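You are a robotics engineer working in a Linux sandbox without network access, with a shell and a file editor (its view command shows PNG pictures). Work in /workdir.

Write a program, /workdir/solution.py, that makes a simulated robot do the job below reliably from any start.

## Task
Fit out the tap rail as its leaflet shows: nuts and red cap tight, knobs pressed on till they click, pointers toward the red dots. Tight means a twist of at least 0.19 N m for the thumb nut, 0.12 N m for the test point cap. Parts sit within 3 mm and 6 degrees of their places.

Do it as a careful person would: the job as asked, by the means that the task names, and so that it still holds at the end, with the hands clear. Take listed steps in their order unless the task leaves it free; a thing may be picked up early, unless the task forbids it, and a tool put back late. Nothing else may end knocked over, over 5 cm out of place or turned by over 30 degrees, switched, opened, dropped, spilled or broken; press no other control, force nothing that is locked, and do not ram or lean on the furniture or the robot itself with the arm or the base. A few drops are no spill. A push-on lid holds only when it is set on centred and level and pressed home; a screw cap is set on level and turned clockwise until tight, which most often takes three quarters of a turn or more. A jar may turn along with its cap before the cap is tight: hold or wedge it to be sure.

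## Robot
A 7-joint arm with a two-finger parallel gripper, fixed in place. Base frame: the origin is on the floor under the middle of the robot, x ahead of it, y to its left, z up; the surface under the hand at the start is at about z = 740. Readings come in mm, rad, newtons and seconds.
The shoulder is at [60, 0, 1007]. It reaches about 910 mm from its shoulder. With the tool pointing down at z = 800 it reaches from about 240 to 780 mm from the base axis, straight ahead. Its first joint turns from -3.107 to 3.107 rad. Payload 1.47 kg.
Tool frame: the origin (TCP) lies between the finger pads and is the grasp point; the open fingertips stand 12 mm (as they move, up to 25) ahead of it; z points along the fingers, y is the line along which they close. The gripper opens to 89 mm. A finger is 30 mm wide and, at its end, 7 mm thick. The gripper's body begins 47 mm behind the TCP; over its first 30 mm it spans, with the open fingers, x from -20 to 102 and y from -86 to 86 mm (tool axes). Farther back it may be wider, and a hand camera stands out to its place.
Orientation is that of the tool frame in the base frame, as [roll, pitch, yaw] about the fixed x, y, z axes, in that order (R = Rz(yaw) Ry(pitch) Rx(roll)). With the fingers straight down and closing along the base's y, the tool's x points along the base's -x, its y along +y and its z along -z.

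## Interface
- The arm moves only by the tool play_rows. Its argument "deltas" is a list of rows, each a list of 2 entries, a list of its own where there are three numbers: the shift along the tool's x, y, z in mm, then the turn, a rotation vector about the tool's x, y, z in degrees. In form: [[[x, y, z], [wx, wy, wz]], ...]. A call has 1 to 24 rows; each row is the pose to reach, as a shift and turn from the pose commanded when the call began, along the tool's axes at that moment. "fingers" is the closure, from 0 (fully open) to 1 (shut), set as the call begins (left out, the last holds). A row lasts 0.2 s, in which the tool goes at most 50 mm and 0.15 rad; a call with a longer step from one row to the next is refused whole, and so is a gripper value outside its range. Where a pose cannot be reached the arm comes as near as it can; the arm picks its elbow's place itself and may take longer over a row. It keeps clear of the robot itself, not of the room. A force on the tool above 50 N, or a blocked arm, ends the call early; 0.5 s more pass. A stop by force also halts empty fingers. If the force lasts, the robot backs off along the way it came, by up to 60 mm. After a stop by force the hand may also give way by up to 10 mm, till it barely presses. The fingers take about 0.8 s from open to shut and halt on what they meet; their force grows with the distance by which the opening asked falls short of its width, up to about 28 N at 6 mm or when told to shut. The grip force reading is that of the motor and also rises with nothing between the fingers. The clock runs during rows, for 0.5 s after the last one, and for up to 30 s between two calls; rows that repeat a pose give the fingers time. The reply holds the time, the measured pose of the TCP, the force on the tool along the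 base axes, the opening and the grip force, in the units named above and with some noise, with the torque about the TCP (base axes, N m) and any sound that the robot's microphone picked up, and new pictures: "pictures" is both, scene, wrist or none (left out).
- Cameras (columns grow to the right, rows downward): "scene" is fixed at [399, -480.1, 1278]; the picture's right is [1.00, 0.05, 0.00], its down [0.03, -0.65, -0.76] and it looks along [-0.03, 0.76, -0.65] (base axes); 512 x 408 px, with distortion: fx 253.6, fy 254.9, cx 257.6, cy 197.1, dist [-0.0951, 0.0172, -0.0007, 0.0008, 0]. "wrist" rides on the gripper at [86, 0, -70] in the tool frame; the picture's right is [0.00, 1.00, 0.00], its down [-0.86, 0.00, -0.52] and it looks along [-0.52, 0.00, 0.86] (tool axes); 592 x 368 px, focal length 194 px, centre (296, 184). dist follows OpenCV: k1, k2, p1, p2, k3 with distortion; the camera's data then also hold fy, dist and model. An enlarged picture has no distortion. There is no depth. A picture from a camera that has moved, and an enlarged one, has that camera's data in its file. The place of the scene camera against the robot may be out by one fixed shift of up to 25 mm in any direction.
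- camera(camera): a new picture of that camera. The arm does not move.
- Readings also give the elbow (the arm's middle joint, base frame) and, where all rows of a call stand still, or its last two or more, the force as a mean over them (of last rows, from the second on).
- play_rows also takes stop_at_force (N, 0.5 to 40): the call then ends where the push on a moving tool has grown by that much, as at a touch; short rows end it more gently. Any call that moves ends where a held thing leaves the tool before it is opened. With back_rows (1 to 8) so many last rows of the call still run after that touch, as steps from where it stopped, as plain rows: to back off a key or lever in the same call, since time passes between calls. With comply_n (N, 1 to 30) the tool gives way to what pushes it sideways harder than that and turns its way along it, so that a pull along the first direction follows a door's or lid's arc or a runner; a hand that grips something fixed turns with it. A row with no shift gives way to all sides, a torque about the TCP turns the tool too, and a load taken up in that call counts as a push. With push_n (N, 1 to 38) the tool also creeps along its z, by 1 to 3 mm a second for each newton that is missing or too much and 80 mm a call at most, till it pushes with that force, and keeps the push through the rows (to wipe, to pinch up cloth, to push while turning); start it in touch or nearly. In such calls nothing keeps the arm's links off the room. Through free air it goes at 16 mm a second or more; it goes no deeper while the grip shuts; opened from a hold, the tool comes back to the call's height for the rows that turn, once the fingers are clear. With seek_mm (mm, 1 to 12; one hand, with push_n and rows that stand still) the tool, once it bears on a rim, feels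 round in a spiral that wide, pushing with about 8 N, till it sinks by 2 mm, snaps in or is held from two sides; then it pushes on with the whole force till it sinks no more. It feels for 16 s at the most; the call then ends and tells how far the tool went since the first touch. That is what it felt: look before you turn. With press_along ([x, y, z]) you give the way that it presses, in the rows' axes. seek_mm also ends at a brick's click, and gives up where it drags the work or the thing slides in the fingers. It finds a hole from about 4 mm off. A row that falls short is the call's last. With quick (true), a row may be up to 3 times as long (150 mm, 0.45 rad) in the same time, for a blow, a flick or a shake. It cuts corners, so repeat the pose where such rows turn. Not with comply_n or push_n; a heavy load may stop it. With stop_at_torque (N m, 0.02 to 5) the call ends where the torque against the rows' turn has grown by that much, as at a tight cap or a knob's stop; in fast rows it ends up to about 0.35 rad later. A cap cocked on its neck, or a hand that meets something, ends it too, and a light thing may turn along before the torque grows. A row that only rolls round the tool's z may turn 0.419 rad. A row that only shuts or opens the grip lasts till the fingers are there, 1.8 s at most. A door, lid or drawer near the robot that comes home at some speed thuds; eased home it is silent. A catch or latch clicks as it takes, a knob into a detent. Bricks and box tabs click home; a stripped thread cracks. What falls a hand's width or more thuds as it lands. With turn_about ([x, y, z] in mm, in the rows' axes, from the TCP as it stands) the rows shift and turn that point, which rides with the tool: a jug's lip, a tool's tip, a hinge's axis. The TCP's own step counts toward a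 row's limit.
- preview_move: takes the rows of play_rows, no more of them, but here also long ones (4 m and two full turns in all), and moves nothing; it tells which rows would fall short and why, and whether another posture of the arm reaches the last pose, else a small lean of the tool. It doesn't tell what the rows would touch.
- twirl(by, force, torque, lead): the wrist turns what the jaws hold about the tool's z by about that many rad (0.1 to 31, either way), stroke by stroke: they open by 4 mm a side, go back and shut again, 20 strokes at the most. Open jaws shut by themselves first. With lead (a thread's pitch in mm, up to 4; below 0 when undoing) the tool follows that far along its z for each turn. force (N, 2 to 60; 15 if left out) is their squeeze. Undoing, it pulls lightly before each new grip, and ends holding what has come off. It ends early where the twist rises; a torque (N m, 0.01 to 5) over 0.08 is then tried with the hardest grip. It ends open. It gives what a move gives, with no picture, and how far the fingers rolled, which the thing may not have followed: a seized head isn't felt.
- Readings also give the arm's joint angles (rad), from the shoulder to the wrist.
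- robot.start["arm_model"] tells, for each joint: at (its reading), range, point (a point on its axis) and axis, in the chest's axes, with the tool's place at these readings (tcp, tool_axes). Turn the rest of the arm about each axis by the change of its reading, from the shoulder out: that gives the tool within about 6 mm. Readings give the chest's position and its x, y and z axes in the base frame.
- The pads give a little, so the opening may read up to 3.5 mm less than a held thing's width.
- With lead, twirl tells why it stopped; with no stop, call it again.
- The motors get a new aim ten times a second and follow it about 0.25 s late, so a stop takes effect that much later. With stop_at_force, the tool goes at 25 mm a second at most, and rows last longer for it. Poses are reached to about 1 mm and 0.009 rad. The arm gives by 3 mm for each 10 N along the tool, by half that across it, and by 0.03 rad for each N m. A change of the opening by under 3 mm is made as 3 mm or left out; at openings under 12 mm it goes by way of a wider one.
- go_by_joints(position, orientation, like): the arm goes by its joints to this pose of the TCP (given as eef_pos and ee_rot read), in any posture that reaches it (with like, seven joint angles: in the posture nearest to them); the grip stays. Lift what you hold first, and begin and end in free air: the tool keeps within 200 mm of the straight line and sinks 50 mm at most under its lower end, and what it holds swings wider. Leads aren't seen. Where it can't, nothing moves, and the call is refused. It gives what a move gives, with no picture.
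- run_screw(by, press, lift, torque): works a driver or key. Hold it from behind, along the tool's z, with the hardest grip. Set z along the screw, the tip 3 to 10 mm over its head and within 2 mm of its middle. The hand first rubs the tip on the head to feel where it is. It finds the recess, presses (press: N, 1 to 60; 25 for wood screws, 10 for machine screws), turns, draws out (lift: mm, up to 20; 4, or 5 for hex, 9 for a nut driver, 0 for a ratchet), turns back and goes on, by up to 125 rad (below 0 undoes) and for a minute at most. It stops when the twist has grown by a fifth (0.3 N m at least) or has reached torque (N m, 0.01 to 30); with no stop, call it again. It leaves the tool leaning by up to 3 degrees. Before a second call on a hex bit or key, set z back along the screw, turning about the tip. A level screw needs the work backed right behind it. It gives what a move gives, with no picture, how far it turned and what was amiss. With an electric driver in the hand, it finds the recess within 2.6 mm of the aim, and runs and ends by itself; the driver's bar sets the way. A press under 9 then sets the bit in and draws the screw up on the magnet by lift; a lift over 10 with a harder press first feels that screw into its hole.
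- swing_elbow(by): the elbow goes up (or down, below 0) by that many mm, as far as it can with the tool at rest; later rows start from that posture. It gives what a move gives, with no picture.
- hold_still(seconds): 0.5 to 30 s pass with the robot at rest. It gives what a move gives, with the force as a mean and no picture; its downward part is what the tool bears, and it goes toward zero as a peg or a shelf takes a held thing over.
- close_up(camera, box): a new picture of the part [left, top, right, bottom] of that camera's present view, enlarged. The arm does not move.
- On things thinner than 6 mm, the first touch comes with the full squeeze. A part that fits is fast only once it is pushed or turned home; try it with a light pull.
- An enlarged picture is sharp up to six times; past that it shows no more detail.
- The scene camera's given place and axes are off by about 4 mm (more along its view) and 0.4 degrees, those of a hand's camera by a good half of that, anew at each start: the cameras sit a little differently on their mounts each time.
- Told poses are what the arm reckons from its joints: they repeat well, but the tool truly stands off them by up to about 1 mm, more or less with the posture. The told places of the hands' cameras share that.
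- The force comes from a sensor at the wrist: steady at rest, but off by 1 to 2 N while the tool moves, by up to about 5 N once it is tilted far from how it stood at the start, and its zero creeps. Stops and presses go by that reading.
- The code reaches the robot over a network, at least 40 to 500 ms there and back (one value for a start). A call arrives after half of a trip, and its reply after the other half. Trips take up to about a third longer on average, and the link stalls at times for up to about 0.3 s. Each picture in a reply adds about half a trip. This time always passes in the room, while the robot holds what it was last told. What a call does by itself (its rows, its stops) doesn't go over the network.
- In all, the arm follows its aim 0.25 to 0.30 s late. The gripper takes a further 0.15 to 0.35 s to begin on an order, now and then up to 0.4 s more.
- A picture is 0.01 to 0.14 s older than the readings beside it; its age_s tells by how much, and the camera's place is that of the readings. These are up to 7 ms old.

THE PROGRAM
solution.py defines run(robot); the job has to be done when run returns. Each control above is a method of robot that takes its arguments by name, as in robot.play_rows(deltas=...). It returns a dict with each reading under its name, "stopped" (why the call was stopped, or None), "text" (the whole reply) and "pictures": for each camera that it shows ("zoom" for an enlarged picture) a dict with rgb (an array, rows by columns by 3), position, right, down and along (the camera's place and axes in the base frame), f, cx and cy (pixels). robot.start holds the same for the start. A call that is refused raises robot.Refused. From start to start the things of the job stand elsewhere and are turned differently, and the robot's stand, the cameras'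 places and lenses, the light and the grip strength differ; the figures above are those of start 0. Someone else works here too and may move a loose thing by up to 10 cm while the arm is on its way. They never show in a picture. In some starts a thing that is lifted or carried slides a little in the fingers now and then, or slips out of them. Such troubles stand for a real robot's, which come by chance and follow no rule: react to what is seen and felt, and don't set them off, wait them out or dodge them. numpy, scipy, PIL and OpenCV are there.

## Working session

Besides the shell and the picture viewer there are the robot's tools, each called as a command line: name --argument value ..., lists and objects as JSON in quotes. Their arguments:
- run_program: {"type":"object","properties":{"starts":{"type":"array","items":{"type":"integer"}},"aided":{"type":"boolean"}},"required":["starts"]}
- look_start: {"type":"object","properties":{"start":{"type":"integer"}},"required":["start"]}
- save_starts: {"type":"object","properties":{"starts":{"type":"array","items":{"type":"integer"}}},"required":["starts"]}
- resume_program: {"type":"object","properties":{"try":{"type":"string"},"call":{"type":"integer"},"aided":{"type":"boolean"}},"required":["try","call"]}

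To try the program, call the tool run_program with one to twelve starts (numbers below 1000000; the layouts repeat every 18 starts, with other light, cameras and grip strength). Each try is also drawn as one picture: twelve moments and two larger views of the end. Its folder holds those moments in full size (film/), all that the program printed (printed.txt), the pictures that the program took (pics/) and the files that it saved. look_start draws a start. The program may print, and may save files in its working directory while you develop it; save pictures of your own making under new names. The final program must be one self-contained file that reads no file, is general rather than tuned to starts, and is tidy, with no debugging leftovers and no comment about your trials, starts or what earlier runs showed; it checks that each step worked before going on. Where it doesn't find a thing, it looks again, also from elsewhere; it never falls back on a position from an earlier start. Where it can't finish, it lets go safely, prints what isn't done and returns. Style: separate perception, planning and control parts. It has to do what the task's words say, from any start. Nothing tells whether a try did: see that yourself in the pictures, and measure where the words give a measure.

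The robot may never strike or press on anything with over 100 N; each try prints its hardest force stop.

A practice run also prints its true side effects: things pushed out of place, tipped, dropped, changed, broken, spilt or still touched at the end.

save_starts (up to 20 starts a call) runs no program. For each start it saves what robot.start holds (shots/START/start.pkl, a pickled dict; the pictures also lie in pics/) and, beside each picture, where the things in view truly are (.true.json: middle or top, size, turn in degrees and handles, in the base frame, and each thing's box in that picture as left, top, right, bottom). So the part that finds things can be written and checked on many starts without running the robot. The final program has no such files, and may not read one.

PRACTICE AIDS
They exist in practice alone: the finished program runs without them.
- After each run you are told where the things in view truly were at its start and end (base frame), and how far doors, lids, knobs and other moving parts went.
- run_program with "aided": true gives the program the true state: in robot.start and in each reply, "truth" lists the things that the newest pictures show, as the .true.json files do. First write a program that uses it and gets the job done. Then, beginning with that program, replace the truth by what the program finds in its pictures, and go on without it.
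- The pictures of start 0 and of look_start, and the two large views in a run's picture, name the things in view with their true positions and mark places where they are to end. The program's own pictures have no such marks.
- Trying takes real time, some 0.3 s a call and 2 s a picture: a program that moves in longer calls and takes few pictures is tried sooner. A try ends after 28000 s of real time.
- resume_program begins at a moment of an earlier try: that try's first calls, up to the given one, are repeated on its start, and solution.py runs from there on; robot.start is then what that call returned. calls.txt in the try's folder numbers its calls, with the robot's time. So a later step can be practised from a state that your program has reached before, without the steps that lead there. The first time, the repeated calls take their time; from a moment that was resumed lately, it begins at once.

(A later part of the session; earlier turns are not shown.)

```bash
cd /workdir; cat src/34_plans.py
```

```text
@dataclass(frozen=True)
class Grip:
    """A way to hold a kind of part."""

    width: float         # between the pads
    tips: float          # height of the fingertips over the part's foot
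    room: float = 14.0   # how much wider the fingers open to take it
    turns: tuple = ()    # the tool's yaws in the part's frame; any if empty
    along: float = 0.0   # the grip's place on the part's x axis
    roll: float = 0.0    # a sideways lean for more reach, which the part takes on as it is gripped
    ask: float = 0.0     # the opening asked for to hold it
    lean: float = 0.0    # of the fingers, toward the camera
    inset: float = 15.0  # from the corner of the fingertips that is away from the camera to the part's axis
    play: float = 3.5    # how much less than the width the opening may read

    LET_GO = 7.0         # how much wider the fingers open to let go

    def tool(self, pose, yaw):
        """The tool's pose that holds a part which stands at this pose."""
        axes = tool_down(yaw, self.lean)
        tip = pose.to_world([self.along, 0, self.tips + self.inset * np.sin(self.lean)])
        return Pose(tip - axes @ [self.inset - 15, 0, tip_ahead(self.width)], axes)

    @property
    def rolled(self):
        """The roll about the fingertips, in the tool's frame."""
        tip, spin = tip_ahead(self.width) * UP, turn([self.roll, 0, 0])
        return Pose(tip - spin @ tip, spin)


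ALONG, ACROSS = (0, np.pi), (np.pi / 2, -np.pi / 2)

# For each kind, the best grip first.  A seal is soft and is held lightly to stay round.
GRIPS = {CAPS: [Grip(23.2, 4), Grip(23.2, 4, 8)],
         SEALS: [Grip(17.5, 1.7, ask=16), Grip(17.5, 1.7, 8, ask=16)],
         TAPS: [Grip(7.8, 30, 18)],
         SWITCHES: [Grip(30.7, 4, 14, ACROSS), Grip(30.7, 4, 8, ACROSS), Grip(25.7, 5.5, 12, ALONG)],
         PANELS: [Grip(54, 2.8, 14, ALONG, along) for along in (5, -25, 35)]
         + [Grip(54, 4.2, 12, ALONG, 5, roll * DEG) for roll in (-5, 5, -8, 8)],
         NUTS: [Grip(25.6, 4), Grip(25.6, 4, 8)],
         BEZELS: [Grip(36.6, 2, 12), Grip(36.6, 2, 8)],
         KNOBS: [Grip(33.6, 8), Grip(33.6, 8, 8)]}


@dataclass(eq=False)
class Move:
    """A way to take a part and to set it at a goal."""

    part: Part
    grip: Grip
    goal: Pose
    take: Pose
    leave: Pose


@dataclass(eq=False)
class Flip(Move):
    """A way to turn a panel over."""

    swing: list  # tool poses through the air
    arc: list    # tool poses with the panel's far end on the bench


class Drag(Move):
    """A way to draw a panel along the bench under the fingertips."""


def turning_hold(part, grip, axes, spin, level, beside):
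    """Where a hand with these axes best takes a part that is then turned by spin and set down again.

    The fingers stay over the level and off the points beside the part.
    Returns (merit, tool pose, how far the part has to fall when let go), or None.
    """
    kind = part.kind
    band = part.pose.to_world(np.outer(np.arange(*kind.band, 0.5), UP))
    corners = tip_corners(grip.width) @ axes.T
    way = unit(np.cross(axes[:, 1], UP))
    along, high = (a.reshape(-1, 1) for a in np.meshgrid(np.arange(-32, 32.1, 1.0), [1.2, 2.5, 4, 6, 9]))
    origins = band.mean(0) * [1, 1, 0] + along * way + (level + high) * UP - corners[corners[:, 2].argmin()]
    x, _, z = np.moveaxis((band - origins[:, None]) @ axes, -1, 0)
    depth = tip_ahead(grip.width) - z
    held = 0.5 * np.clip(np.minimum(15 - abs(x), np.minimum(depth, 33 - depth)) / 2, 0, 1).sum(1)
    tips_low = ((origins[:, None] + corners) @ spin[2]).min(1)
    fall = np.maximum((part.surface @ spin[2]).min() - tips_low + 1, 0)
    merit = np.where(held > 2.5, 3 * np.sqrt(np.minimum(held, 16)) - 0.6 * fall, -np.inf)
    for i in np.argsort(-merit)[:min(120, np.isfinite(merit).sum())]:
        tool = Pose(origins[i], axes)
        if (hand_clearance(beside, tool, grip.width + grip.room) > 2
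                and (kind is not TAPS or hand_clearance(part.surface[::3], tool, grip.width + 5) > 2.5)):
            return merit[i], tool, fall[i]
    return None


def tips_spread(axes, width):
    """How far the lowest corner of the fingertips, opened round this width, lies under their middle."""
    return abs(axes[2, :2]) @ [16, width / 2 + 14]


def pinches(part, axes, level):
    """Where the pads of a hand with these axes, kept over a level, bear on opposite sides of a part.

    Returns (merit, width, tool pose) of each, best first.
    """
    local, middle, found = part.surface @ axes, part.middle @ axes[:, 0], []
    for x in np.arange(local[:, 0].min(), local[:, 0].max(), 5.0):
        strip = local[abs(local[:, 0] - x) < 15]
        for depth in np.arange(4, 30, 1.5):
            tip = strip[:, 2].min() + depth
            held = strip[strip[:, 2] < tip]
            low, high = held[:, 1].min(), held[:, 1].max()
            width, tips = high - low, axes @ [x, (low + high) / 2, tip]
            if width > 70 or tips[2] - tips_spread(axes, width) < level + 1.2:
                break
            sides = [held[abs(held[:, 1] - y) < 1][:, [0, 2]] - [x, tip] for y in (low, high)]
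            bite = min(np.minimum(15 - abs(side[:, 0]), -side[:, 1]).max() for side in sides)
            apart = np.maximum(*(side.min(0) for side in sides)) - np.minimum(*(side.max(0) for side in sides))
            askew = np.linalg.norm(np.maximum(apart, 0)) / max(width, 1)
            if width > 5 and bite > 2.5 and askew < 0.25:
                broad = min(15, *(np.linalg.norm(np.ptp(side, axis=0)) for side in sides))
                merit = min(bite, 7) + 0.2 * broad - 15 * askew - 0.05 * (abs(x - middle) + depth)
                found.append((merit, width, Pose(tips - axes[:, 2] * tip_ahead(width), axes)))
    return sorted(found, key=lambda pinch: -pinch[0])


def flip_of(part, ahead, level):
    """The move that turns a panel which lies on its face end over end, in its own place.

    The hand takes it by one end, leaning ahead, and swings it through till it hangs past the vertical.
    Then its far end comes down on the bench and it pivots between the pads as the hand sinks.
    """
    grip, length, middle = GRIPS[PANELS][0], 250.0, part.pose.to_world(PANEL_MIDDLE)
    pivot = tip_corners(grip.width)[0] + [4, 0, -4]

    def tool(far, lift, angle, lean):
        axes = tool_down(bearing_of(ahead), lean * DEG)
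        point = np.r_[middle[:2], level + 6.8 + lift] + far * ahead
        return Pose(point + length * (np.sin(angle * DEG) * UP - np.cos(angle * DEG) * ahead) - axes @ pivot, axes)

    swing = [tool(*way) for way in np.linspace((135, Planner.APPROACH, 0, 42), (-95, 30, 115, -73), 18)]
    arc = [tool(*way) for way in np.linspace((-95, 0, 115, -73), (-135, 0, 180, -10), 9)]
    goal = at_rest(PANELS, turn(np.cross(UP, ahead) * np.pi) @ part.pose.R, np.r_[middle[:2], level])
    return Flip(part, grip, goal, tool(135, 0, 0, 42), arc[-1], swing, arc)


class Bench:
    """What is known of the things on the bench."""

    def __init__(self, rail):
        self.rail = rail
        self.fitted = []
        self.parts = []
        self.fallen = set()  # the kinds of which a part may have fallen over
        self.clutter = np.zeros((0, 3))
        self.bumps = []      # tool poses that the hand could not get to, or got no hold in

    @property
    def level(self):
        return self.rail.p[2]

    @property
    def shelves(self):
        """The level faces of the rail on which a dropped part may stay."""
        return [BOARD] + [FITTED_PANEL] * any(seat.kind is PANELS for seat in self.fitted)

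    def floor_under(self, part):
        """The height of what a part lies on."""
        floors = self.level + np.array([-0.4] + [shelf.z1 for shelf in self.shelves])
        return floors[abs(floors - part.surface[:, 2].min()).argmin()]

    def loose_kinds(self):
        return [kind for kind in KINDS if any(seat.kind is kind and seat not in self.fitted for seat in SEATS)]

    def parts_of(self, kind):
        return sorted((part for part in self.parts if part.kind is kind), key=lambda part: -part.score)

    def mark_fitted(self, seat):
        self.fitted.append(seat)
        self.parts, self.bumps = [part for part in self.parts if part.kind in self.loose_kinds()], []

    def forget(self, kind):
        self.parts, self.bumps = [part for part in self.parts if part.kind is not kind], []

    def bumped(self, tool):
        return any(np.hypot(*(bump.p - tool.p)[:2]) < 15 and np.trace(bump.R.T @ tool.R) > 2.8 for bump in self.bumps)

    def assembly(self):
        """The rail with what is fitted to it so far."""
        return Shape(RAIL.solids + [solid for seat in self.fitted for solid in seat.kind.shape.placed(seat.pose)], 2.0)

    def obstacles(self, without=None):
        """Points on top of the rail and the parts."""
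        things = [(RAIL, self.rail)] + [(seat.kind.shape, self.rail @ seat.pose) for seat in self.fitted]
        return np.vstack([pose.to_world(shape.surface) for shape, pose in things]
                         + [part.surface for part in self.parts if part is not without])


class Planner:
    """Chooses how the hand comes at things."""

    APPROACH = 80.0
    # Lean (degrees) and inset of a grip: plain, off centre for a part in a tight place, leaning for one far away.
    STANCES = ((0, 15), (0, 6), (0, 24), (14, 7), (22, 5), (30, 3), (38, 2), (46, 1))
    # As far as the hand can lean close to the bench, camera down and camera up.
    TURNING_LEANS = np.array([-32, -15, 0, 15, 30, 45, 60]) * DEG

    def __init__(self, kinematics, bench):
        self.kinematics, self.bench = kinematics, bench

    def posture(self, tool, obstacles):
        """The joint angles at a tool pose; None where it is out of reach or the wrist would hit something."""
        joints = self.kinematics.solve(tool)
        clear = joints is not None and self.kinematics.wrist_is_clear(joints, obstacles, self.bench.level)
        return joints if clear else None

    def merit(self, tool, gap, obstacles, wrist):
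        """How well a tool pose suits; None where it would hit something known or is out of reach."""
        over = backed(tool, self.APPROACH)
        if self.kinematics.stretch(over) > Kinematics.REACH or self.bench.bumped(tool):
            return None
        clear = hand_clearance(obstacles, tool, gap)
        joints = self.posture(tool, obstacles) if clear > 1.5 else None
        if joints is None or self.kinematics.solve(over) is None:
            return None
        return (min(clear, 10) + 0.4 * min(hand_clearance(self.bench.clutter, tool, gap), 8)
                - 1.2 * abs(joints[6] - wrist) - 7 * blocks_sight(obstacles, tool))

    def holds(self, grip, pose, room, without=None, roll=Pose(), wrist=0.0):
        """The ways to hold a part at a pose, as {index of the yaw: (merit, tool pose)}."""
        obstacles = self.bench.obstacles(without)
        obstacles = obstacles[np.linalg.norm((obstacles - pose.p)[:, :2], axis=1) < 200 + 200 * grip.lean]
        tools = [grip.tool(pose, pose.yaw + t) @ roll for t in grip.turns or np.arange(0, 360, 10) * DEG]
        merits = [self.merit(tool, grip.width + room, obstacles, wrist) for tool in tools]
        return {i: (merit, tool) for i, (merit, tool) in enumerate(zip(merits, tools)) if merit is not None}

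    def move_with(self, grip, part, goal):
        """The best move of a part to a goal in one grip, or None.  A threaded part leaves the wrist room to turn."""
        keyed, wrist = part.kind.period > np.pi, -1.2 * (part.kind in TIGHT)
        takes = self.holds(grip, part.pose, grip.room, part, grip.rolled)
        leaves = self.holds(grip, goal, Grip.LET_GO, part, wrist=wrist) if takes else {}
        pairs = [(takes[i][0] + 1.5 * leaves[j][0], i, j) for i in takes for j in leaves if i == j or not keyed]
        if not pairs:
            return None
        _, i, j = max(pairs)
        return Move(part, grip, goal, takes[i][1], leaves[j][1])

    def transfer(self, part, goal, lean=0, inset=15):
        """A move of a part to a goal, or None: in the best grip that keeps off the clutter, whose height is a guess."""
        cramped = None
        for grip in GRIPS[part.kind]:
            move = self.move_with(replace(grip, lean=lean * DEG, inset=inset), part, goal)
            if move and hand_clearance(self.bench.clutter, move.take, grip.width + grip.room) > -10:
                return move
            cramped = cramped or move
        return cramped

    def at_seat(self, seat):
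        """The best tool pose for working on a part that is on its pin."""
        holds = self.holds(GRIPS[seat.kind][0], self.bench.rail @ seat.pose, Grip.LET_GO)
        return max(holds.values(), key=lambda hold: hold[0])[1]

    def free_spots(self, part):
        """Roomy places in easy reach where a part may be set down, and a panel turned over if need be; best first."""
        points = Plan(self.bench.rail, (-300, 301), (-260, -60), 15.0).points.reshape(-1, 3)
        bearings = np.array([self.kinematics.bearing(point) for point in points])
        yaws, spine = part.pose.yaw + bearings - self.kinematics.bearing(part.pose.p), np.zeros(1)
        if part.kind is PANELS:
            points, spine = np.vstack([points, points]), np.arange(-120, 121, 30)
            yaws = np.r_[np.full(len(bearings), self.bench.rail.yaw), bearings + np.pi / 2]
        obstacles = np.vstack([self.bench.obstacles(part), self.bench.clutter])
        along = points[:, None, :2] + spine[:, None] * np.c_[np.cos(yaws), np.sin(yaws)][:, None]
        room = cKDTree(obstacles[:, :2]).query(along)[0].min(1) - part.kind.radius
        merit = np.minimum(room, 45 if part.stands else 70) - 0.02 * np.linalg.norm(points - part.pose.p, axis=1)
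        spots, flips = [], part.kind is PANELS and part.pose.tilt > 90 * DEG
        for i in np.argsort(-merit):
            spot = Pose.upright(points[i], yaws[i])
            if (len(spots) < 4 and room[i] > 12 and 330 < self.kinematics.radius(spot.p) < 640
                    and all(np.linalg.norm(spot.p - other.p) > 40 for other in spots)
                    and (not flips or self.flip(Part(PANELS, spot), obstacles))):
                spots.append(spot)
        return spots

    def relocation(self, part):
        """A move that makes a part handier: nearer to upright if it has fallen over, else to a better place."""
        if part.stands:
            spots = self.free_spots(part)
            moves = (self.transfer(part, spot, *stance) for stance in self.STANCES for spot in spots)
            return next(filter(None, moves), None)
        known = self.bench.obstacles(part)
        obstacles = np.vstack([known, self.bench.clutter])
        if part.kind is PANELS:
            move = part.pose.tilt > 179.9 * DEG and self.flip(part, obstacles)
        else:
            move = self.laying(part, self.turning_takes(part, obstacles), obstacles)
        return move or self.laying(part, self.plain_takes(part, known), obstacles)

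    def flip(self, part, obstacles):
        """The better of the two moves that turn a panel over where it lies; None if neither can be made."""
        found = []
        for side in (-1, 1):
            move = flip_of(part, side * heading(part.pose.yaw), self.bench.level)
            gap = move.grip.width + move.grip.room
            merit = self.merit(move.take, gap, obstacles, 0.0)
            if merit is not None and all(self.posture(tool, obstacles) is not None
                                         and hand_clearance(obstacles, tool, gap) > 3
                                         for tool in move.arc[::2] + move.swing[::2]):
                found.append((merit, move))
        return max(found, key=lambda flip: flip[0])[1] if found else None

    def drag(self, part):
        """A move that draws a panel away from the rail if it lies close by, else None."""
        aside = self.bench.rail.to_local(part.middle)[1]
        away, grip = np.sign(aside) * self.bench.rail.R[:, 1], Grip(30, 0, 0)
        if part.kind is PANELS and 40 < abs(aside) < 115:
            axes = tool_down(part.pose.yaw + np.sign(heading(part.pose.yaw + np.pi / 2) @ away) * np.pi / 2)
            touch = Pose(part.pose.to_world(PANEL_MIDDLE) + tip_ahead(grip.width) * UP, axes)
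            if self.merit(touch, grip.width, self.bench.obstacles(part), 0.0) is not None:
                return Drag(part, grip, part.pose.shifted(40 * away), touch, touch.shifted(40 * away))
        return None

    def turning_takes(self, part, obstacles):
        """The ways to take a fallen part, as (merit, grip, tool pose, the turn it is given, its fall), best first.

        The fingers close along a level hinge, and the hand leans about it.  That turns a part by a quarter
        at most: one that lies on its top is laid on its edge first.
        """
        kind, tilt = part.kind, part.pose.tilt
        if tilt < 135 * DEG:
            hinges, wanted, spare = [unit(np.cross(part.pose.R[:, 2], UP))], tilt, kind.steady * DEG
        else:
            hinges = [heading(part.pose.yaw + a * DEG) for a in range(0, 180, 20 if kind.turned else 90)]
            wanted, spare = 92 * DEG, 8 * DEG
        takes, beside, floor = [], obstacles[part.distance(obstacles) < 30], self.bench.floor_under(part) + 0.4
        for hinge, side, lean in product(hinges, (1, -1), self.TURNING_LEANS):
            angle = abs(np.clip(lean + side * wanted, *self.TURNING_LEANS[[0, -1]]) - lean)
            if wanted - angle > max(spare, wanted - 91 * DEG):
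                continue
            width = np.ptp(part.surface @ hinge) if kind is SWITCHES else GRIPS[kind][0].width
            grip, spin = replace(GRIPS[kind][0], width=width), turn(hinge * angle)
            axes = tool_down(bearing_of(side * hinge) + np.pi / 2, lean)
            hold = turning_hold(part, grip, axes, spin, floor, beside)
            merit = hold and self.merit(hold[1], grip.width + grip.room, obstacles, 0.0)
            if merit is not None:
                takes.append((merit + 2 * hold[0] + 8 * angle - 2 * abs(lean), grip, hold[1], spin, hold[2]))
        return sorted(takes, key=lambda take: -take[0])

    def plain_takes(self, part, obstacles):
        """The ways to take a fallen part at all, listed like turning_takes.  Only its length is levelled."""
        long = part.pose.R[:, 0 if part.kind is PANELS else abs(part.pose.R[2]).argmin()]
        spin, surface, takes = turn(np.cross(long, unit(long * [1, 1, 0]))), part.surface, []
        yaws = range(0, 360, 180 if part.kind is PANELS else 15)
        for yaw, roll, lean in product(yaws, (0, -12, 12, -25, 25), (0, -15, 15, 30)):
            axes = tool_down(bearing_of(long) + yaw * DEG, lean * DEG) @ turn([roll * DEG, 0, 0])
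            for firm, width, tool in pinches(part, axes, self.bench.level):
                grip = Grip(width, 0, ask=0.9 * width * (part.kind is SEALS), play=3.5 + 0.2 * width)
                merit = self.merit(tool, width + grip.room, obstacles, 0.0)
                if merit is not None and hand_clearance(surface[::3], tool, width + grip.room) > 2:
                    tips = spin[2] @ tool.to_world(tip_ahead(width) * UP) - tips_spread(spin @ axes, width)
                    fall = max(0.0, (surface @ spin[2]).min() - tips + 1)
                    takes.append((merit + 2 * firm - 0.08 * (abs(roll) + abs(lean)), grip, tool, spin, fall))
                    break
        return sorted(takes, key=lambda take: -take[0])

    def laying(self, part, takes, obstacles):
        """A move by one of these takes that sets a fallen part down in a roomy place.

        Unless it then stands, it is laid so that the next move can turn it on.
        """
        spots, panel = self.free_spots(part), part.kind is PANELS
        for _, grip, take, spin, fall in takes[:4]:
            moves = []
            for spot, yaw in product(spots, np.arange(0, 360, 180 if panel else 24) * DEG):
                axes = turn(UP * (spot.yaw - part.pose.yaw + yaw)) @ spin @ part.pose.R
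                laid = Part(part.kind, at_rest(part.kind, axes, spot.p))
                leave = laid.pose.raised(fall) @ part.pose.inverse() @ take
                merit = self.merit(leave, grip.width + Grip.LET_GO, obstacles, 0.0)
                if merit is not None and laid.pose.tilt > 40 * DEG and not panel:
                    onward = self.turning_takes(laid, obstacles)
                    merit = merit + onward[0][0] if onward else None
                if merit is not None:
                    moves.append((merit, Move(part, grip, laid.pose, take, leave)))
            if moves:
                return max(moves, key=lambda move: move[0])[1]
        return None

    def next_move(self, kind, goal):
        """Takes a part of this kind to the goal, else makes one handier, else takes away what stands beside it."""
        parts = sorted(self.bench.parts_of(kind), key=lambda part: not part.stands)
        beside = [other for part in parts for other in self.bench.parts
                  if other is not part and other.distance(part.middle) < 60]
        moves = chain((self.transfer(part, goal) for part in parts if part.stands),
                      map(self.relocation, parts), map(self.drag, parts), map(self.relocation, beside))
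        return next(filter(None, moves), None)

    def viewpoint(self, target, distance, side=0, slant=0):
        """A reachable tool pose that looks down on a point, turned by about side and slanting by slant degrees."""
        for yaw in side + np.array([0, 30, -30, 60, -60]):
            for lean in np.array([18, 10, 26, 0, 34, -10, 42]) - slant:
                axes = tool_down(self.bench.rail.yaw + np.pi / 2 + yaw * DEG, lean * DEG)
                tool = viewpoint(target, axes, distance, 18 * DEG)
                if self.kinematics.solve(tool) is not None:
                    return tool
        return None
```

```bash
cd /workdir; cat src/40_arm.py src/42_scout.py
```

```text
# =============================================================================
# Control
# =============================================================================


class Setback(Exception):
    """A step did not work; it may be tried again."""


def spin_by(angle):
    """A turn about the tool's z; above zero it is clockwise as seen from above."""
    return Pose.upright([0, 0, 0], angle)


class Arm:
    """Moves the robot and keeps track of its readings and of the pose that it was last told."""

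    GIVE = np.array([0.15, 0.15, 0.3])

    def __init__(self, robot):
        self.robot = robot
        self.kinematics = Kinematics(robot.start)
        self.aim = tool_pose(robot.start)
        self.tare = np.zeros(3)
        self.clicks = 0
        self.take(robot.start)

    @staticmethod
    def only_slipped(stopped):
        """Whether a call was stopped by no more than a change in the grip, as when a soft part gives."""
        return "left the tool" in (stopped or "")

    def take(self, reading):
        """Notes a reading and keeps the commanded pose in step with it.  Returns why the call stopped, or None."""
        self.reading, self.pose, self.still = reading, tool_pose(reading), False
        self.gap, self.squeeze = reading["finger_gap"], reading["gripper_force"]
        self.joints = np.array(reading["joint angles"])
        self.force = np.array(reading.get("mean force", reading["ft_force"]), float) - self.tare
        self.clicks += any(sound in str(reading.get("heard")) for sound in ("snap", "click"))
        load = self.force if np.linalg.norm(self.force) > 2.5 else np.zeros(3)
        unloaded = self.pose.p - self.pose.R @ (self.GIVE * (self.pose.R.T @ load))
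        askew = np.clip(rotvec_of(self.aim.R @ self.pose.R.T), -0.006, 0.006)
        self.aim = Pose(unloaded + np.clip(self.aim.p - unloaded, -0.7, 0.7), turn(askew) @ self.pose.R)
        return reading.get("stopped")

    def follow(self, poses, **options):
        """Runs through these tool poses, one a row.  Returns why it was stopped, or None."""
        for first in range(0, len(poses), 24):
            batch = poses[first:first + 24]
            moves = [self.aim.inverse() @ pose for pose in batch]
            try:
                reading = self.robot.play_rows(
                    deltas=[[move.p.tolist(), np.degrees(rotvec_of(move.R)).tolist()] for move in moves], **options)
            except self.robot.Refused as refusal:
                raise Setback(f"a move was refused: {refusal}") from refusal
            self.aim = batch[-1]
            if self.take(reading):
                return reading["stopped"]
        return None

    def go(self, poses):
        """Follows a path through free air to its end."""
        stopped = self.follow(poses)
        if not stopped and poses and np.linalg.norm(self.pose.p - poses[-1].p) > 1.5:
            stopped = self.follow(between(self.aim, poses[-1], 25))
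        if stopped or poses and np.linalg.norm(self.pose.p - poses[-1].p) > 5:
            raise Setback(f"the arm did not arrive: {stopped or 'out of reach'}")

    def line(self, goal, step=35.0):
        self.go(between(self.aim, goal, step))

    def feel(self, goal, step, force=4.0):
        """Goes straight toward a pose, step mm a row.  Returns whether it met something."""
        gap = self.gap
        for _ in range(4):
            stopped = self.follow(between(self.aim, goal, step), stop_at_force=force)
            if not self.only_slipped(stopped):
                break
            if self.gap < gap - 3:
                raise Setback("it has slipped out of the fingers")
        return bool(stopped)

    def posture(self, goal):
        joints = self.kinematics.solve(goal)
        if joints is None:
            raise Setback("a pose is out of reach")
        return joints

    def swing(self, goal):
        """Goes to a pose by the joints, high over the bench."""
        joints = self.posture(goal)
        try:
            reading = self.robot.go_by_joints(position=goal.p.tolist(), like=joints.tolist(),
                                              orientation=Rotation.from_matrix(goal.R).as_euler("xyz").tolist())
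        except self.robot.Refused:
            self.go(self.kinematics.sweep(self.aim, self.joints, goal, joints))
            return
        self.aim = goal
        if self.take(reading):
            raise Setback(f"the arm did not arrive: {reading['stopped']}")

    def rest(self, rows=3, **options):
        stopped = self.follow([self.aim] * rows, **options)
        self.still = True
        return stopped

    def settle(self):
        if not self.still:
            self.rest(1)

    def zero_force(self):
        self.rest()
        self.tare = self.tare + self.force
        self.force = np.zeros(3)

    def set_gap(self, gap):
        self.rest(2, fingers=float(np.clip(1 - gap / FULL_GAP, 0, 1)))

    def press(self, force, floor, till_click=False):
        """Pushes straight down in short steps till the tool bears this force, then eases off.

        It also ends at the height floor.  Returns the height that was reached.
        """
        clicks, start, told = self.clicks, self.pose.p, np.zeros(3)
        for _ in range(30):
            missing = force - self.force[2]
            if missing < 1.5 or self.pose.p[2] < floor or till_click and self.clicks > clicks:
                break
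            step = self.GIVE * self.force * [1, 1, 0] - UP * np.clip(0.55 * missing, 1.2, 3.5)
            stopped = self.follow([self.aim.shifted(step * share) for share in (0.5, 1, 1, 1)])
            if stopped and not self.only_slipped(stopped):
                return self.pose.p[2]
            start, told = (self.pose.p, np.zeros(3)) if stopped else (start, told + step)
        reached = self.pose.p
        self.follow(between(self.aim, self.aim.shifted(reached - start - told), 4.0))
        return reached[2]

    def twirl(self, by, torque, lead):
        stopped = self.take(self.robot.twirl(by=by, force=15, torque=torque, lead=lead))
        return stopped, abs(self.reading.get("fingers rolled", by))

    def twist(self, torque):
        """Grips and turns on in small steps till this torque resists.  Returns the most that was borne."""
        def felt(angle):
            self.follow([self.aim @ spin_by(angle)] * 2)
            return self.reading["ft_torque"][2]

        zero = np.mean([felt(0) for _ in range(4)])
        self.set_gap(0)
        twists, most = [felt(2 * DEG) - zero for _ in range(2)], 0.0
        while most < torque and len(twists) < 16:
            twists.append(felt(1.5 * DEG) - zero)
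            most = max(most, np.mean(twists[-3:]))
        return most


class HandCamera:
    """Takes pictures with the wrist camera.  Its pose is reckoned from the arm's readings."""

    def __init__(self, robot, arm):
        self.robot, self.arm = robot, arm
        self.whole = View(robot.start["pictures"]["wrist"])
        self.mount = arm.pose.inverse() @ self.whole.camera

    def look(self, target, zoom):
        """A picture enlarged about a point, taken at rest."""
        self.arm.settle()
        camera = self.arm.pose @ self.mount
        local = camera.to_local(target)
        middle = self.whole.centre + self.whole.f * local[:2] / max(local[2], 1.0)
        size = self.whole.size / zoom
        corner = np.clip(middle - size / 2, 0, self.whole.size - size)
        picture = self.robot.close_up(camera="wrist", box=np.r_[corner, corner + size].tolist())["pictures"]["zoom"]
        view = View(picture, camera, self.arm.pose)
        view.screens = [(finger_screen(self.arm.gap), view.tool)]
        return view


class Scout:
    """Finds the rail and keeps track of what lies on the bench."""

    BENCH_GUESS = 740.0
    HIGH = 210.0
    # Turn and lean of the tool (degrees), distance, angle of sight and aim along the rail.
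    CALIBRATION_VIEWS = ((0, 0, 170, 10, 0), (0, -20, 170, 30, 0), (60, 0, 140, 30, -35), (130, 0, 150, 25, -35),
                         (90, 25, 200, 20, 35), (0, 10, 320, 18, 0), (-60, 0, 140, 30, 35), (-130, 0, 150, 25, 35),
                         (-90, -20, 200, 25, -35))
    # Turn of the hand (degrees) and the places, in the rail's frame, that each survey looks at.
    SURVEYS = ((0, [(-290, 85), (0, 85), (290, 85), (290, -170), (0, -170), (-290, -170)]),
               (60, [(-400, -30), (-150, 130), (130, 130), (380, 60), (380, -200), (130, -130), (-130, -130),
                     (-380, -250)]))
    # Turn and slant of the hand (degrees) for the looks at a part that may have fallen over.
    ALL_ROUND = ((0, 0), (0, 35), (-110, 35), (110, 35))

    def __init__(self, robot, arm):
        self.arm, self.camera = arm, HandCamera(robot, arm)
        self.scene = View(robot.start["pictures"]["scene"])
        self.bench = self.planner = self.wood = None
        self.misses = []  # the spots that were examined in vain since a part was last dropped

    @property
    def finder(self):
        return PartFinder(self.bench.rail, self.bench.assembly(), self.wood)

    def prepare(self):
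        """Measures the rail and the camera's mount, then looks for the parts."""
        rail = self.find_rail()
        error, rail, misfit = calibrate(self.calibration_views(rail), rail)
        if misfit > 0.6:
            raise Setback("the rail could not be measured")
        self.camera.mount = self.camera.mount @ error
        self.bench = Bench(rail)
        self.planner = Planner(self.arm.kinematics, self.bench)
        views = self.survey(0)
        self.bench.clutter = self.finder.clutter(views, self.bench.parts)

    def find_rail(self):
        """Looks from above where the scene picture or the last look shows something like it, and straight ahead."""
        kinematics = self.arm.kinematics
        start = np.r_[self.arm.pose.p[:2], self.BENCH_GUESS]
        ahead = kinematics.bearing(start)
        guesses, visited = guess_rails(self.scene, start, 4), []
        guesses.insert(2, Pose.upright(550 * heading(ahead) + UP * self.BENCH_GUESS, ahead + np.pi / 2))
        while guesses and len(visited) < 12:
            guess = guesses.pop(0)
            yaw = guess.yaw + np.pi / 2
            yaw += np.pi * (np.cos(yaw - kinematics.bearing(guess.p)) < 0)
            tool = viewpoint(guess.p, tool_down(yaw, 18 * DEG), 350, 18 * DEG)
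            if (not 350 < kinematics.radius(guess.p) < 720 or kinematics.solve(tool) is None
                    or any(np.linalg.norm(guess.p - place) < 35 for place in visited)):
                continue
            self.arm.swing(tool)
            visited.append(guess.p)
            score, rail = fit_rail(self.camera.look(guess.p, 1.6), guess)
            if score > 0.4:
                return rail
            guesses = guess_rails(self.camera.look(guess.p, 1.0), guess.p, 1) + guesses
        raise Setback("the rail was not found")

    def calibration_views(self, rail):
        views = []
        for yaw, lean, distance, sight, x in self.CALIBRATION_VIEWS:
            target = rail.to_world([x, 0, 50])
            tool = viewpoint(target, tool_down(rail.yaw + np.pi / 2 + yaw * DEG, lean * DEG), distance, sight * DEG)
            tool.p[2] = max(tool.p[2], rail.p[2] + 165)
            if self.arm.kinematics.solve(tool) is not None:
                self.arm.swing(tool)
                views.append(self.camera.look(target, max(2.6, distance / 80)))
        return views

    def rise(self):
        self.arm.line(self.arm.kinematics.above(self.arm.aim, self.bench.level + self.HIGH))

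    def look_down(self, target, zoom, side=0, slant=0):
        """A view of a point from high over the bench, or None where the arm cannot get there."""
        tool = self.planner.viewpoint(target, 340, side, slant)
        if tool is None:
            return None
        self.rise()
        self.arm.swing(tool)
        view = self.camera.look(target, zoom)
        view.screens.append((self.bench.assembly(), self.bench.rail))
        return view

    def survey(self, number):
        """Looks over the whole bench for standing parts.  Returns the views."""
        side, places = self.SURVEYS[number]
        views = list(filter(None, (self.look_down(self.bench.rail.to_world([x, y, 0]), 1.8, side) for x, y in places)))
        self.wood = wood_tint([view.rgb[::4, ::4] for view in views])
        self.bench.parts = self.finder.update(self.bench.parts, self.bench.loose_kinds(), views)
        return views

    def examine(self, kind, point, strictness=1.0):
        """Looks at a spot from all sides.  Returns whether a part of this kind lies on it, whichever way up."""
        zoom = 1.6 if kind is PANELS else 5
        views = list(filter(None, (self.look_down(point + kind.core, zoom, *way) for way in self.ALL_ROUND)))
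        part = self.finder.examine(kind, views, point) if views else Part(kind, Pose())
        if part.score < strictness * kind.sure:
            return False
        self.bench.parts = [part] + [other for other in self.bench.parts if not (
            other.kind is kind and other.overlaps(part) or np.linalg.norm(other.middle - part.middle) < 10)]
        return True

    def examine_oddities(self, kind, views, near=None):
        """Examines what stands out in the views, the likeliest first, till a part of this kind is found."""
        def misses(point):
            return sum(np.linalg.norm(point - other) < 12 for other in self.misses)

        oddities = [(score - (0 if near is None else np.hypot(*(point - near)[:2]) / 400), point) for view in views
                    for score, point in self.finder.suspects(kind, view, self.bench.shelves, self.bench.parts)]
        for _ in range(min(5, len(oddities))):
            _, point = max(oddities, key=lambda oddity: oddity[0] - misses(oddity[1]))
            if self.examine(kind, point):
                return
            self.misses.append(point)

    def recover(self, kind, point):
        """Looks for a part that was dropped or tipped over near a point, and for what it has pushed aside."""
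        self.bench.fallen.update(self.bench.loose_kinds() if kind is PANELS else [kind])
        self.misses = []
        point = np.r_[point[:2], self.bench.level]
        view = self.look_down(point, 1.8)
        if view is None:
            return
        self.examine_oddities(kind, [view], point)
        kinds = [other for other in self.bench.loose_kinds() if other not in (kind, PANELS)]
        self.bench.parts = self.finder.update(self.bench.parts, kinds, [view])

    def knows(self, kind):
        """Whether a part of this kind is known.  Where one may have fallen over, each is seen from all sides first."""
        bench = self.bench
        for part in bench.parts_of(kind) if kind in bench.fallen else ():
            if not (part.examined or self.examine(kind, np.r_[part.middle[:2], bench.floor_under(part)], 0.8)):
                bench.parts = [other for other in bench.parts if other is not part]
        return bool(bench.parts_of(kind))

    def search(self, kind):
        """Looks again, and from elsewhere, till a part of this kind is known."""
        for number, (side, _) in enumerate(self.SURVEYS):
            if self.knows(kind):
                return
            views = self.survey(number)
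            if not self.knows(kind):
                close = [self.look_down(self.bench.rail.to_world([x, 0, 50]), 2.4, side) for x in (-80, 100)]
                self.examine_oddities(kind, views + list(filter(None, close)))
        if not self.knows(kind):
            raise Setback(f"no {kind.name} was found")

    def look_at(self, part):
        """Looks at a part from close by.  Returns the view, and the part as it is now or None."""
        kind, bench = part.kind, self.bench
        view = self.camera.look(part.middle, 1.2 if kind is PANELS else 2.4)
        if part.stands:
            bench.parts = self.finder.update(bench.parts, [k for k in bench.loose_kinds() if k is not PANELS], [view])
        else:
            score, pose = refine([view], kind.shape, part.pose, np.array([2, 2, 0, 0, 0, 0.05]), blur=6)
            bench.parts += [Part(kind, pose, score, True)] * int(score > 0.8 * kind.sure)
        if part in bench.parts:
            bench.parts.remove(part)
        return view, next((new for new in bench.parts_of(kind)
                           if new.stands == part.stands and part.overlaps(new)), None)
```

```bash
cd /workdir; cat src/43_handler.py src/44_job.py
```

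```text
class Handler:
    """Picks parts up, carries them and sets them down."""

    CRUISE = 135.0

    def __init__(self, scout):
        self.scout, self.arm, self.camera = scout, scout.arm, scout.camera
        self.bench, self.planner = scout.bench, scout.planner
        self.move = None       # the move of the part in the hand
        self.in_hand = Pose()  # that part's pose in the tool's frame

    def hang(self, tool):
        """How far the fingers, or what they hold, reach below the TCP."""
        points = tip_corners(self.arm.gap)
        if self.move is not None:
            points = np.vstack([points, self.in_hand.to_world(self.move.part.kind.shape.surface)])
        return -(points @ tool.R[2]).min()

    def travel(self, goal):
        """Rises, goes over everything on the bench and comes down on a pose.  One that fails is not planned again."""
        arm, kinematics = self.arm, self.arm.kinematics
        try:
            if self.move is None and (arm.aim.tilt < 170 * DEG or max(abs(arm.joints[[2, 4]])) > 0.7):
                self.scout.rise()
                arm.swing(kinematics.above(goal, arm.aim.p[2]))
            height = self.bench.level + self.CRUISE + max(self.hang(arm.aim), self.hang(goal))
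            up, over = kinematics.above(arm.aim, height), kinematics.above(goal, height)
            path = kinematics.sweep(up, arm.joints, over, arm.posture(over))
            arm.go(between(arm.aim, up, 30) + path + between(over, goal, 30))
        except Setback as setback:
            if not arm.only_slipped(str(setback)):
                self.bench.bumps.append(goal)
            raise

    def fetch(self, kind, goal):
        """Ends with a part of this kind in the hand, held so that it can be set at the goal."""
        for _ in range(10):
            self.scout.search(kind)
            move = self.planner.next_move(kind, goal)
            if move is None:
                self.bench.forget(kind)
                raise Setback(f"no {kind.name} can be gripped")
            if isinstance(move, Drag):
                self.drag(move)
            elif self.pick(move):
                if move.goal is goal:
                    return
                if isinstance(move, Flip):
                    self.turn_over(move)
                else:
                    self.put_down(move.leave)
        raise Setback(f"no {kind.name} could be picked up")

    def pick(self, move):
        """Takes the part of a move.  Returns False where it is not as it was thought to be."""
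        part, grip, kind = move.part, move.grip, move.part.kind
        self.travel(backed(move.take, Planner.APPROACH))
        self.arm.set_gap(grip.width + grip.room)
        self.arm.zero_force()
        view, seen = self.scout.look_at(part)
        if seen is None:
            return False
        period = kind.period if part.stands else 2 * np.pi
        turned = wrap(rotvec_of(seen.pose.R @ part.pose.R.T)[2], period) if period else 0.0
        height = self.bench.floor_under(part) if part.stands else part.pose.p[2]
        seen.pose = Pose([*seen.pose.p[:2], height], turn(UP * turned) @ part.pose.R)
        take = seen.pose @ part.pose.inverse() @ move.take
        if (np.linalg.norm(seen.pose.p - part.pose.p) > 6 or abs(turned) > 8 * DEG
                or hand_clearance(self.bench.obstacles(seen), take, grip.width + grip.room) < 0.5):
            return False
        self.grasp(replace(move, part=seen, take=take), [view])
        return True

    def grasp(self, move, views):
        """Comes down round a part, makes sure that it is between the fingers, grips and lifts it."""
        arm, part, grip, kind = self.arm, move.part, move.grip, move.part.kind
        if arm.feel(move.take, 4.5, 5) and arm.pose.p[2] > move.take.p[2] + 2:
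            part.examined = False
            self.bench.fallen.add(kind)
            self.bench.bumps.append(move.take)
            raise Setback(f"the fingers met something over the {kind.name}")
        pose = self.see_between_fingers(part, views)
        bears = self.close(grip)
        self.bench.parts = [other for other in self.bench.parts if other is not part]
        self.move, self.in_hand = move, grip.rolled @ arm.pose.inverse() @ pose
        self.in_hand.p[1] = 0.0
        if not (bears and self.grips()):
            self.let_go(0)
            self.bench.bumps.append(move.take)
            self.scout.recover(kind, part.middle)
            raise Setback(f"the fingers did not close on the {kind.name} as they should")
        if arm.feel(move.take.raised(10), 5, 40):
            self.let_go(Planner.APPROACH)
            raise Setback(f"the {kind.name} does not come away")
        arm.line(move.take.raised(Planner.APPROACH), 15)
        if arm.squeeze < 0.25:
            raise Setback(f"the {kind.name} has not come along")

    def close(self, grip):
        """Shuts the fingers; on a soft part no farther than till they bear on it.  Returns whether they do."""
        for tighter in (0, 0.8, 1.6) if grip.ask else (0,):
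            if tighter:
                self.arm.set_gap(grip.width + grip.room)
            self.arm.set_gap(grip.ask - tighter)
            self.arm.rest(2)
            if self.arm.squeeze > 0.45:
                return True
        return False

    def see_between_fingers(self, part, views):
        """The pose of the part that the open fingers stand round, as far as the camera can see it."""
        kind = part.kind
        low = self.camera.look(part.middle, {PANELS: 1.2, TAPS: 2.6}.get(kind, 3.5))
        if views and not self.scout.finder.in_sight(part.middle, low):
            return part.pose
        slack = np.array([2, 2, 2, 0, 0, 0 if kind.turned and part.stands else 0.05])
        score, pose = refine(views + [low], kind.shape, part.pose, slack, blur=8)
        if min(score, refine([low], kind.shape, pose, np.array([1, 1, 0, 0, 0, 0]))[0]) < 0.6 * kind.sure:
            raise Setback(f"the {kind.name} is not between the fingers")
        return pose

    def grips(self):
        """Whether the opening is that of the part which should be in the hand."""
        return -self.move.grip.play < self.arm.gap - self.move.grip.width < 2.0

    def check_held(self, view):
        """Measures where the part sits between the fingers."""
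        kind, expected = self.move.part.kind, view.tool @ self.in_hand
        score, pose = sight_held(view, kind, expected)
        if not self.grips() or score < 0.6 * kind.sure or np.linalg.norm(pose.p - expected.p) > 1.8:
            raise Setback(f"the {kind.name} has moved in the fingers")
        self.in_hand = view.tool.inverse() @ pose

    def tool_for(self, goal, near):
        """The tool's pose, close to near, that has the held part at the goal."""
        kind, part = self.move.part.kind, near @ self.in_hand
        spin = wrap(goal.yaw - part.yaw, kind.period) if kind.period else 0.0
        upright = Pose.upright(goal.p, part.yaw + spin)
        return upright @ self.in_hand.inverse()

    def put_down(self, tool):
        """Sets the held part on the bench, with the tool at about this pose."""
        arm, part = self.arm, self.move.part
        self.travel(tool.raised(40))
        arm.zero_force()
        arm.feel(tool.raised(8), 5, 3) or arm.feel(tool.raised(-3), 1.2, 3)
        if part.stands and arm.pose.p[2] > tool.p[2] + 8:  # a fallen one may have swung down in the fingers
            raise Setback("the place for setting a part down is taken")
        placed = Part(part.kind, arm.pose @ self.in_hand, 1.0)
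        self.let_go(placed.surface[:, 2].max() - self.bench.level + 15)
        if part.stands:
            self.bench.parts.append(replace(placed, pose=Pose.upright(placed.pose.p, placed.pose.yaw)))
        else:
            self.scout.recover(part.kind, placed.middle)

    def turn_over(self, move):
        """Swings the held panel through and lays it down on its other side."""
        arm = self.arm
        arm.go(move.swing)
        arm.zero_force()
        for tool in move.arc:
            if arm.feel(tool, 5, 15):
                break
        self.let_go(30)
        self.scout.recover(PANELS, move.goal.p)

    def drag(self, move):
        """Sets the fingertips on a panel and draws it along."""
        arm = self.arm
        self.travel(move.take.raised(Planner.APPROACH))
        arm.set_gap(move.grip.width)
        arm.zero_force()
        if not arm.feel(move.take.raised(20), 5, 3) and arm.feel(move.take.raised(-6), 2, 3):
            arm.rest(6, push_n=8)
            arm.follow(between(arm.aim, arm.aim.shifted(move.leave.p - move.take.p), 4), push_n=8)
        arm.line(arm.aim.raised(30), 12)
        self.scout.recover(PANELS, move.goal.p)

    def let_go(self, rise):
        self.arm.set_gap(max(self.arm.gap, self.move.grip.width) + Grip.LET_GO)
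        self.move = None
        self.arm.line(backed(self.arm.aim, rise), 12)

    def holds_something(self):
        """Whether anything is left in the hand.  Round a soft part the fingers would not close, so it is looked for."""
        grip, kind = self.move.grip, self.move.part.kind
        self.arm.rest(8)
        if not grip.ask:
            return self.arm.gap > 0.5 * grip.width
        points = (self.arm.pose @ self.in_hand).to_world(kind.shape.surface)
        view = self.camera.look(points.mean(0), 3)
        return has_colour(view.colours(points), kind.colour, self.scout.wood).mean() > 0.25

    def back_off(self):
        """Lifts the hand gently after a setback and empties it.  What does not come along is let go."""
        if self.arm.feel(self.arm.aim.raised(45), 4.5, 25):
            self.move = None
            self.arm.set_gap(self.arm.gap + Grip.LET_GO)
            self.arm.feel(self.arm.aim.raised(45), 4.5, 25)
        if self.move is not None:
            self.empty_hand()

    def empty_hand(self):
        """Puts back what is still in the hand, or looks for what has fallen out of it."""
        move = self.move
        if not self.holds_something():
            self.let_go(0)
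            self.scout.recover(move.part.kind, self.arm.pose.p)
        elif not move.part.stands or move.part.pose.p[2] < self.bench.level + 5 and not move.grip.roll:
            self.put_down(move.take)
        else:
            spots = self.planner.free_spots(move.part)
            if not spots:
                raise Setback("there is no room to set a part down")
            self.put_down(spots[0] @ move.part.pose.inverse() @ move.take @ move.grip.rolled.inverse())


class Fitter:
    """Fits one part after another to the rail, and checks each."""

    ATTEMPTS = 8
    # The push (N) that gets a held part on to its pin.
    PUSH = {CAPS: 5, NUTS: 5, KNOBS: 24}

    def __init__(self, handler):
        self.handler, self.arm, self.camera = handler, handler.arm, handler.camera
        self.bench, self.planner = handler.bench, handler.planner
        self.rail = self.bench.rail  # as it showed at the present seat
        self.visited = False         # whether a part may be on the present pin
        self.clicks = 0              # how many had been heard when the present seat was begun

    def complete(self, seat):
        """Fits a seat's part, trying again after a setback."""
        self.rail, self.visited, self.clicks = self.bench.rail, False, self.arm.clicks
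        for attempt in range(self.ATTEMPTS):
            try:
                if attempt:
                    self.handler.back_off()
                self.fit(seat)
                self.bench.mark_fitted(seat)
                return
            except Setback as setback:
                print(f"{seat.name}: {setback}")
        raise Setback(f"the {seat.name} could not be fitted")

    def fit(self, seat):
        kind, handler = seat.kind, self.handler
        tool, found = None, None
        if self.visited or kind in self.bench.fallen:
            tool = self.planner.at_seat(seat)
            handler.travel(tool.raised(seat.depth + 25))
            self.arm.set_gap(GRIPS[kind][0].width + Grip.LET_GO)
            found = self.inspect(seat)
        if found is None:
            handler.fetch(kind, self.bench.rail @ seat.pose)
        elif self.askew(seat, found) or kind not in (CAPS, NUTS, SEALS, KNOBS) and not self.is_home(seat, found):
            self.take_off(seat, found)
        if handler.move is not None:
            tool = self.align(seat)
            found = self.insert(seat, tool)
            if kind is KNOBS:
                found = self.inspect(seat)
                if found is None or self.askew(seat, found):
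                    raise Setback("it does not point to its dot")
        if kind in TIGHT:
            self.screw_down(seat, tool, found)
        elif kind in (SEALS, KNOBS):
            self.press_home(seat, tool)
        found = self.inspect(seat)
        if found is None or not self.is_home(seat, found):
            raise Setback("it is not in its place")

    def inspect(self, seat):
        """The pose, in the rail's frame, of the part on a seat's pin; None if none shows."""
        kind = seat.kind
        view = self.camera.look(self.rail.to_world([seat.x, 0, seat.z + kind.face]), 1.3 if kind is PANELS else 3)
        view.screens.append((self.bench.assembly(), self.rail))
        score, pose = sight_seated(view, seat, self.rail)
        if score > 0.7 * kind.sure:
            return pose
        score, pose = sight_cocked(view, seat, self.rail) if kind is SEALS else (0.0, None)
        return pose if score > kind.sure else None

    @staticmethod
    def askew(seat, pose):
        return seat.kind.period > 0 and abs(wrap(pose.yaw, seat.kind.period)) > 4 * DEG

    def is_home(self, seat, pose):
        """Whether a part shows in its place.  A twist or a click has told more than a picture can."""
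        allowed = 3.6 if seat.kind in (CAPS, NUTS, KNOBS) else 2.4
        return abs(pose.p[2] - seat.z) < allowed and not self.askew(seat, pose)

    def take_off(self, seat, found):
        """Lifts a part that sits badly off its pin again."""
        part = Part(seat.kind, self.rail @ found)
        move = self.planner.transfer(part, self.rail @ seat.pose)
        if move is None:
            raise Setback("it sits badly and cannot be gripped")
        self.handler.travel(move.take.raised(seat.depth + 25))
        self.arm.set_gap(move.grip.width + move.grip.room)
        self.handler.grasp(move, [])
        self.clicks = self.arm.clicks

    def align(self, seat):
        """Brings the held part just over its pin.  Returns the tool's pose that has the part home."""
        arm, handler, kind = self.arm, self.handler, seat.kind
        tool = handler.tool_for(self.rail @ seat.pose, handler.move.leave)
        target, views = self.rail.to_world([seat.x, 0, seat.entry + 8]), []
        self.visited = True
        if kind is PANELS:
            handler.travel(tool.raised(seat.depth + 20))
        else:
            handler.travel(tool.raised(seat.depth + 69))
            views.append(self.camera.look(target, 3))
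            arm.line(tool.raised(seat.depth + 14), 15)
        views.append(self.camera.look(target, 1.3 if kind is PANELS else 3))
        handler.check_held(views[-1])
        if kind is not PANELS:
            for view in views:
                view.screens.append((kind.shape, view.tool @ handler.in_hand))
            self.rail = sight_pin(views, self.bench.assembly(), seat.pin, self.bench.rail)
        return handler.tool_for(self.rail @ seat.pose, tool)

    def insert(self, seat, home):
        """Lowers the held part on to its pin and lets go.  Returns its pose in the rail's frame."""
        arm, kind = self.arm, seat.kind
        arm.line(home.raised(seat.depth + 3))
        arm.zero_force()
        near = home.raised(max(-3, seat.depth - 6))
        arm.feel(near, 1.2, 3 if kind is SEALS else 4) or arm.feel(home.raised(-4), 2.5)
        enough = home.p[2] + (seat.depth - 2.5 if kind in TIGHT else min(8, seat.depth - 4))
        if kind in TIGHT:
            self.start_thread()
        elif kind is not SEALS and arm.pose.p[2] > enough:
            arm.press(self.PUSH.get(kind, 8), home.p[2] + 2)
        if kind is not SEALS and arm.pose.p[2] > enough:
            self.feel_for_pin(seat, home)
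            if arm.pose.p[2] > enough:
                raise Setback("it does not go on to its pin")
        found = self.rail.inverse() @ arm.pose @ self.handler.in_hand
        self.handler.let_go(0 if kind in TIGHT else 25)
        return found

    def feel_for_pin(self, seat, home):
        arm = self.arm
        arm.rest(6, push_n=max(8, 0.7 * self.PUSH.get(seat.kind, 8)), seek_mm=4)
        if seat.kind in TIGHT:
            self.start_thread()
        else:
            arm.feel(home.raised(-4), 2.5)

    def start_thread(self):
        """Turns the held part a third of a turn under a light push, so that its thread takes."""
        arm = self.arm
        arm.rest(5, push_n=5)
        for _ in range(3):
            if arm.joints[6] < 1.9:
                arm.follow([arm.aim @ spin_by(0.15 * i) for i in range(1, 7)], push_n=5)

    def screw_down(self, seat, tool, found):
        """Runs a threaded part down and proves that it is tight."""
        arm, needed = self.arm, TIGHT[seat.kind]
        open_gap = GRIPS[seat.kind][0].width + Grip.LET_GO
        if arm.pose.p[2] > tool.p[2] + found.p[2] - seat.z + 5:
            arm.feel(tool.raised(found.p[2] - seat.z), 4)
        turned, stopped = 0.0, None
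        while not stopped and turned < 70:
            stopped, rolled = arm.twirl(20, needed + 0.075, 1.0)
            turned += max(rolled, 5)
        for _ in range(3):
            borne = arm.twist(needed + 0.06) if stopped and "twist" in stopped else 0.0
            arm.set_gap(open_gap)
            if borne > needed + 0.025:
                break
            arm.line(arm.aim @ spin_by(-35 * DEG))
        arm.line(arm.aim.raised(25), 12)
        if borne <= needed + 0.025:
            raise Setback(f"it did not come tight: {stopped}")

    def press_home(self, seat, tool):
        """Presses on a part's top with the fingertips: astride the nipple for a seal, shut for a knob."""
        arm, kind = self.arm, seat.kind
        gap = 11.0 if kind is SEALS else 6.0
        home = Pose(self.rail.to_world([seat.x, 0, seat.z + kind.height + tip_ahead(gap)]), tool.R)
        arm.line(home.raised(seat.depth + 6))
        arm.set_gap(gap)
        arm.zero_force()
        arm.feel(home.raised(-3), 2.0)
        if kind is SEALS:
            if arm.press(26, home.p[2] - 2) > home.p[2] + 1.3:
                arm.press(43, home.p[2] + 0.3)
        elif arm.clicks == self.clicks:
            arm.press(46, home.p[2] - 3, till_click=True)
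        if kind is KNOBS:
            arm.line(home.raised(25), 12)
        arm.set_gap(GRIPS[kind][0].width + Grip.LET_GO)  # round a nipple, they may have closed on it
        arm.line(home.raised(25), 12)
        if kind is KNOBS and arm.clicks == self.clicks:
            raise Setback("it has not clicked")


def run(robot):
    scout = Scout(robot, Arm(robot))
    handler = None
    try:
        scout.prepare()
        handler = Handler(scout)
        fitter = Fitter(handler)
        for seat in SEATS:
            fitter.complete(seat)
    except Setback as setback:
        print(f"Stopped: {setback}.")
    if handler is not None:
        for step in (handler.back_off, scout.rise):
            try:
                step()
            except Setback as setback:
                print(f"While clearing the hand: {setback}.")
    missing = [seat.name for seat in SEATS if scout.bench is None or seat not in scout.bench.fitted]
    print("Not done: " + "; ".join(missing) if missing else "The tap rail is fitted out.")
```

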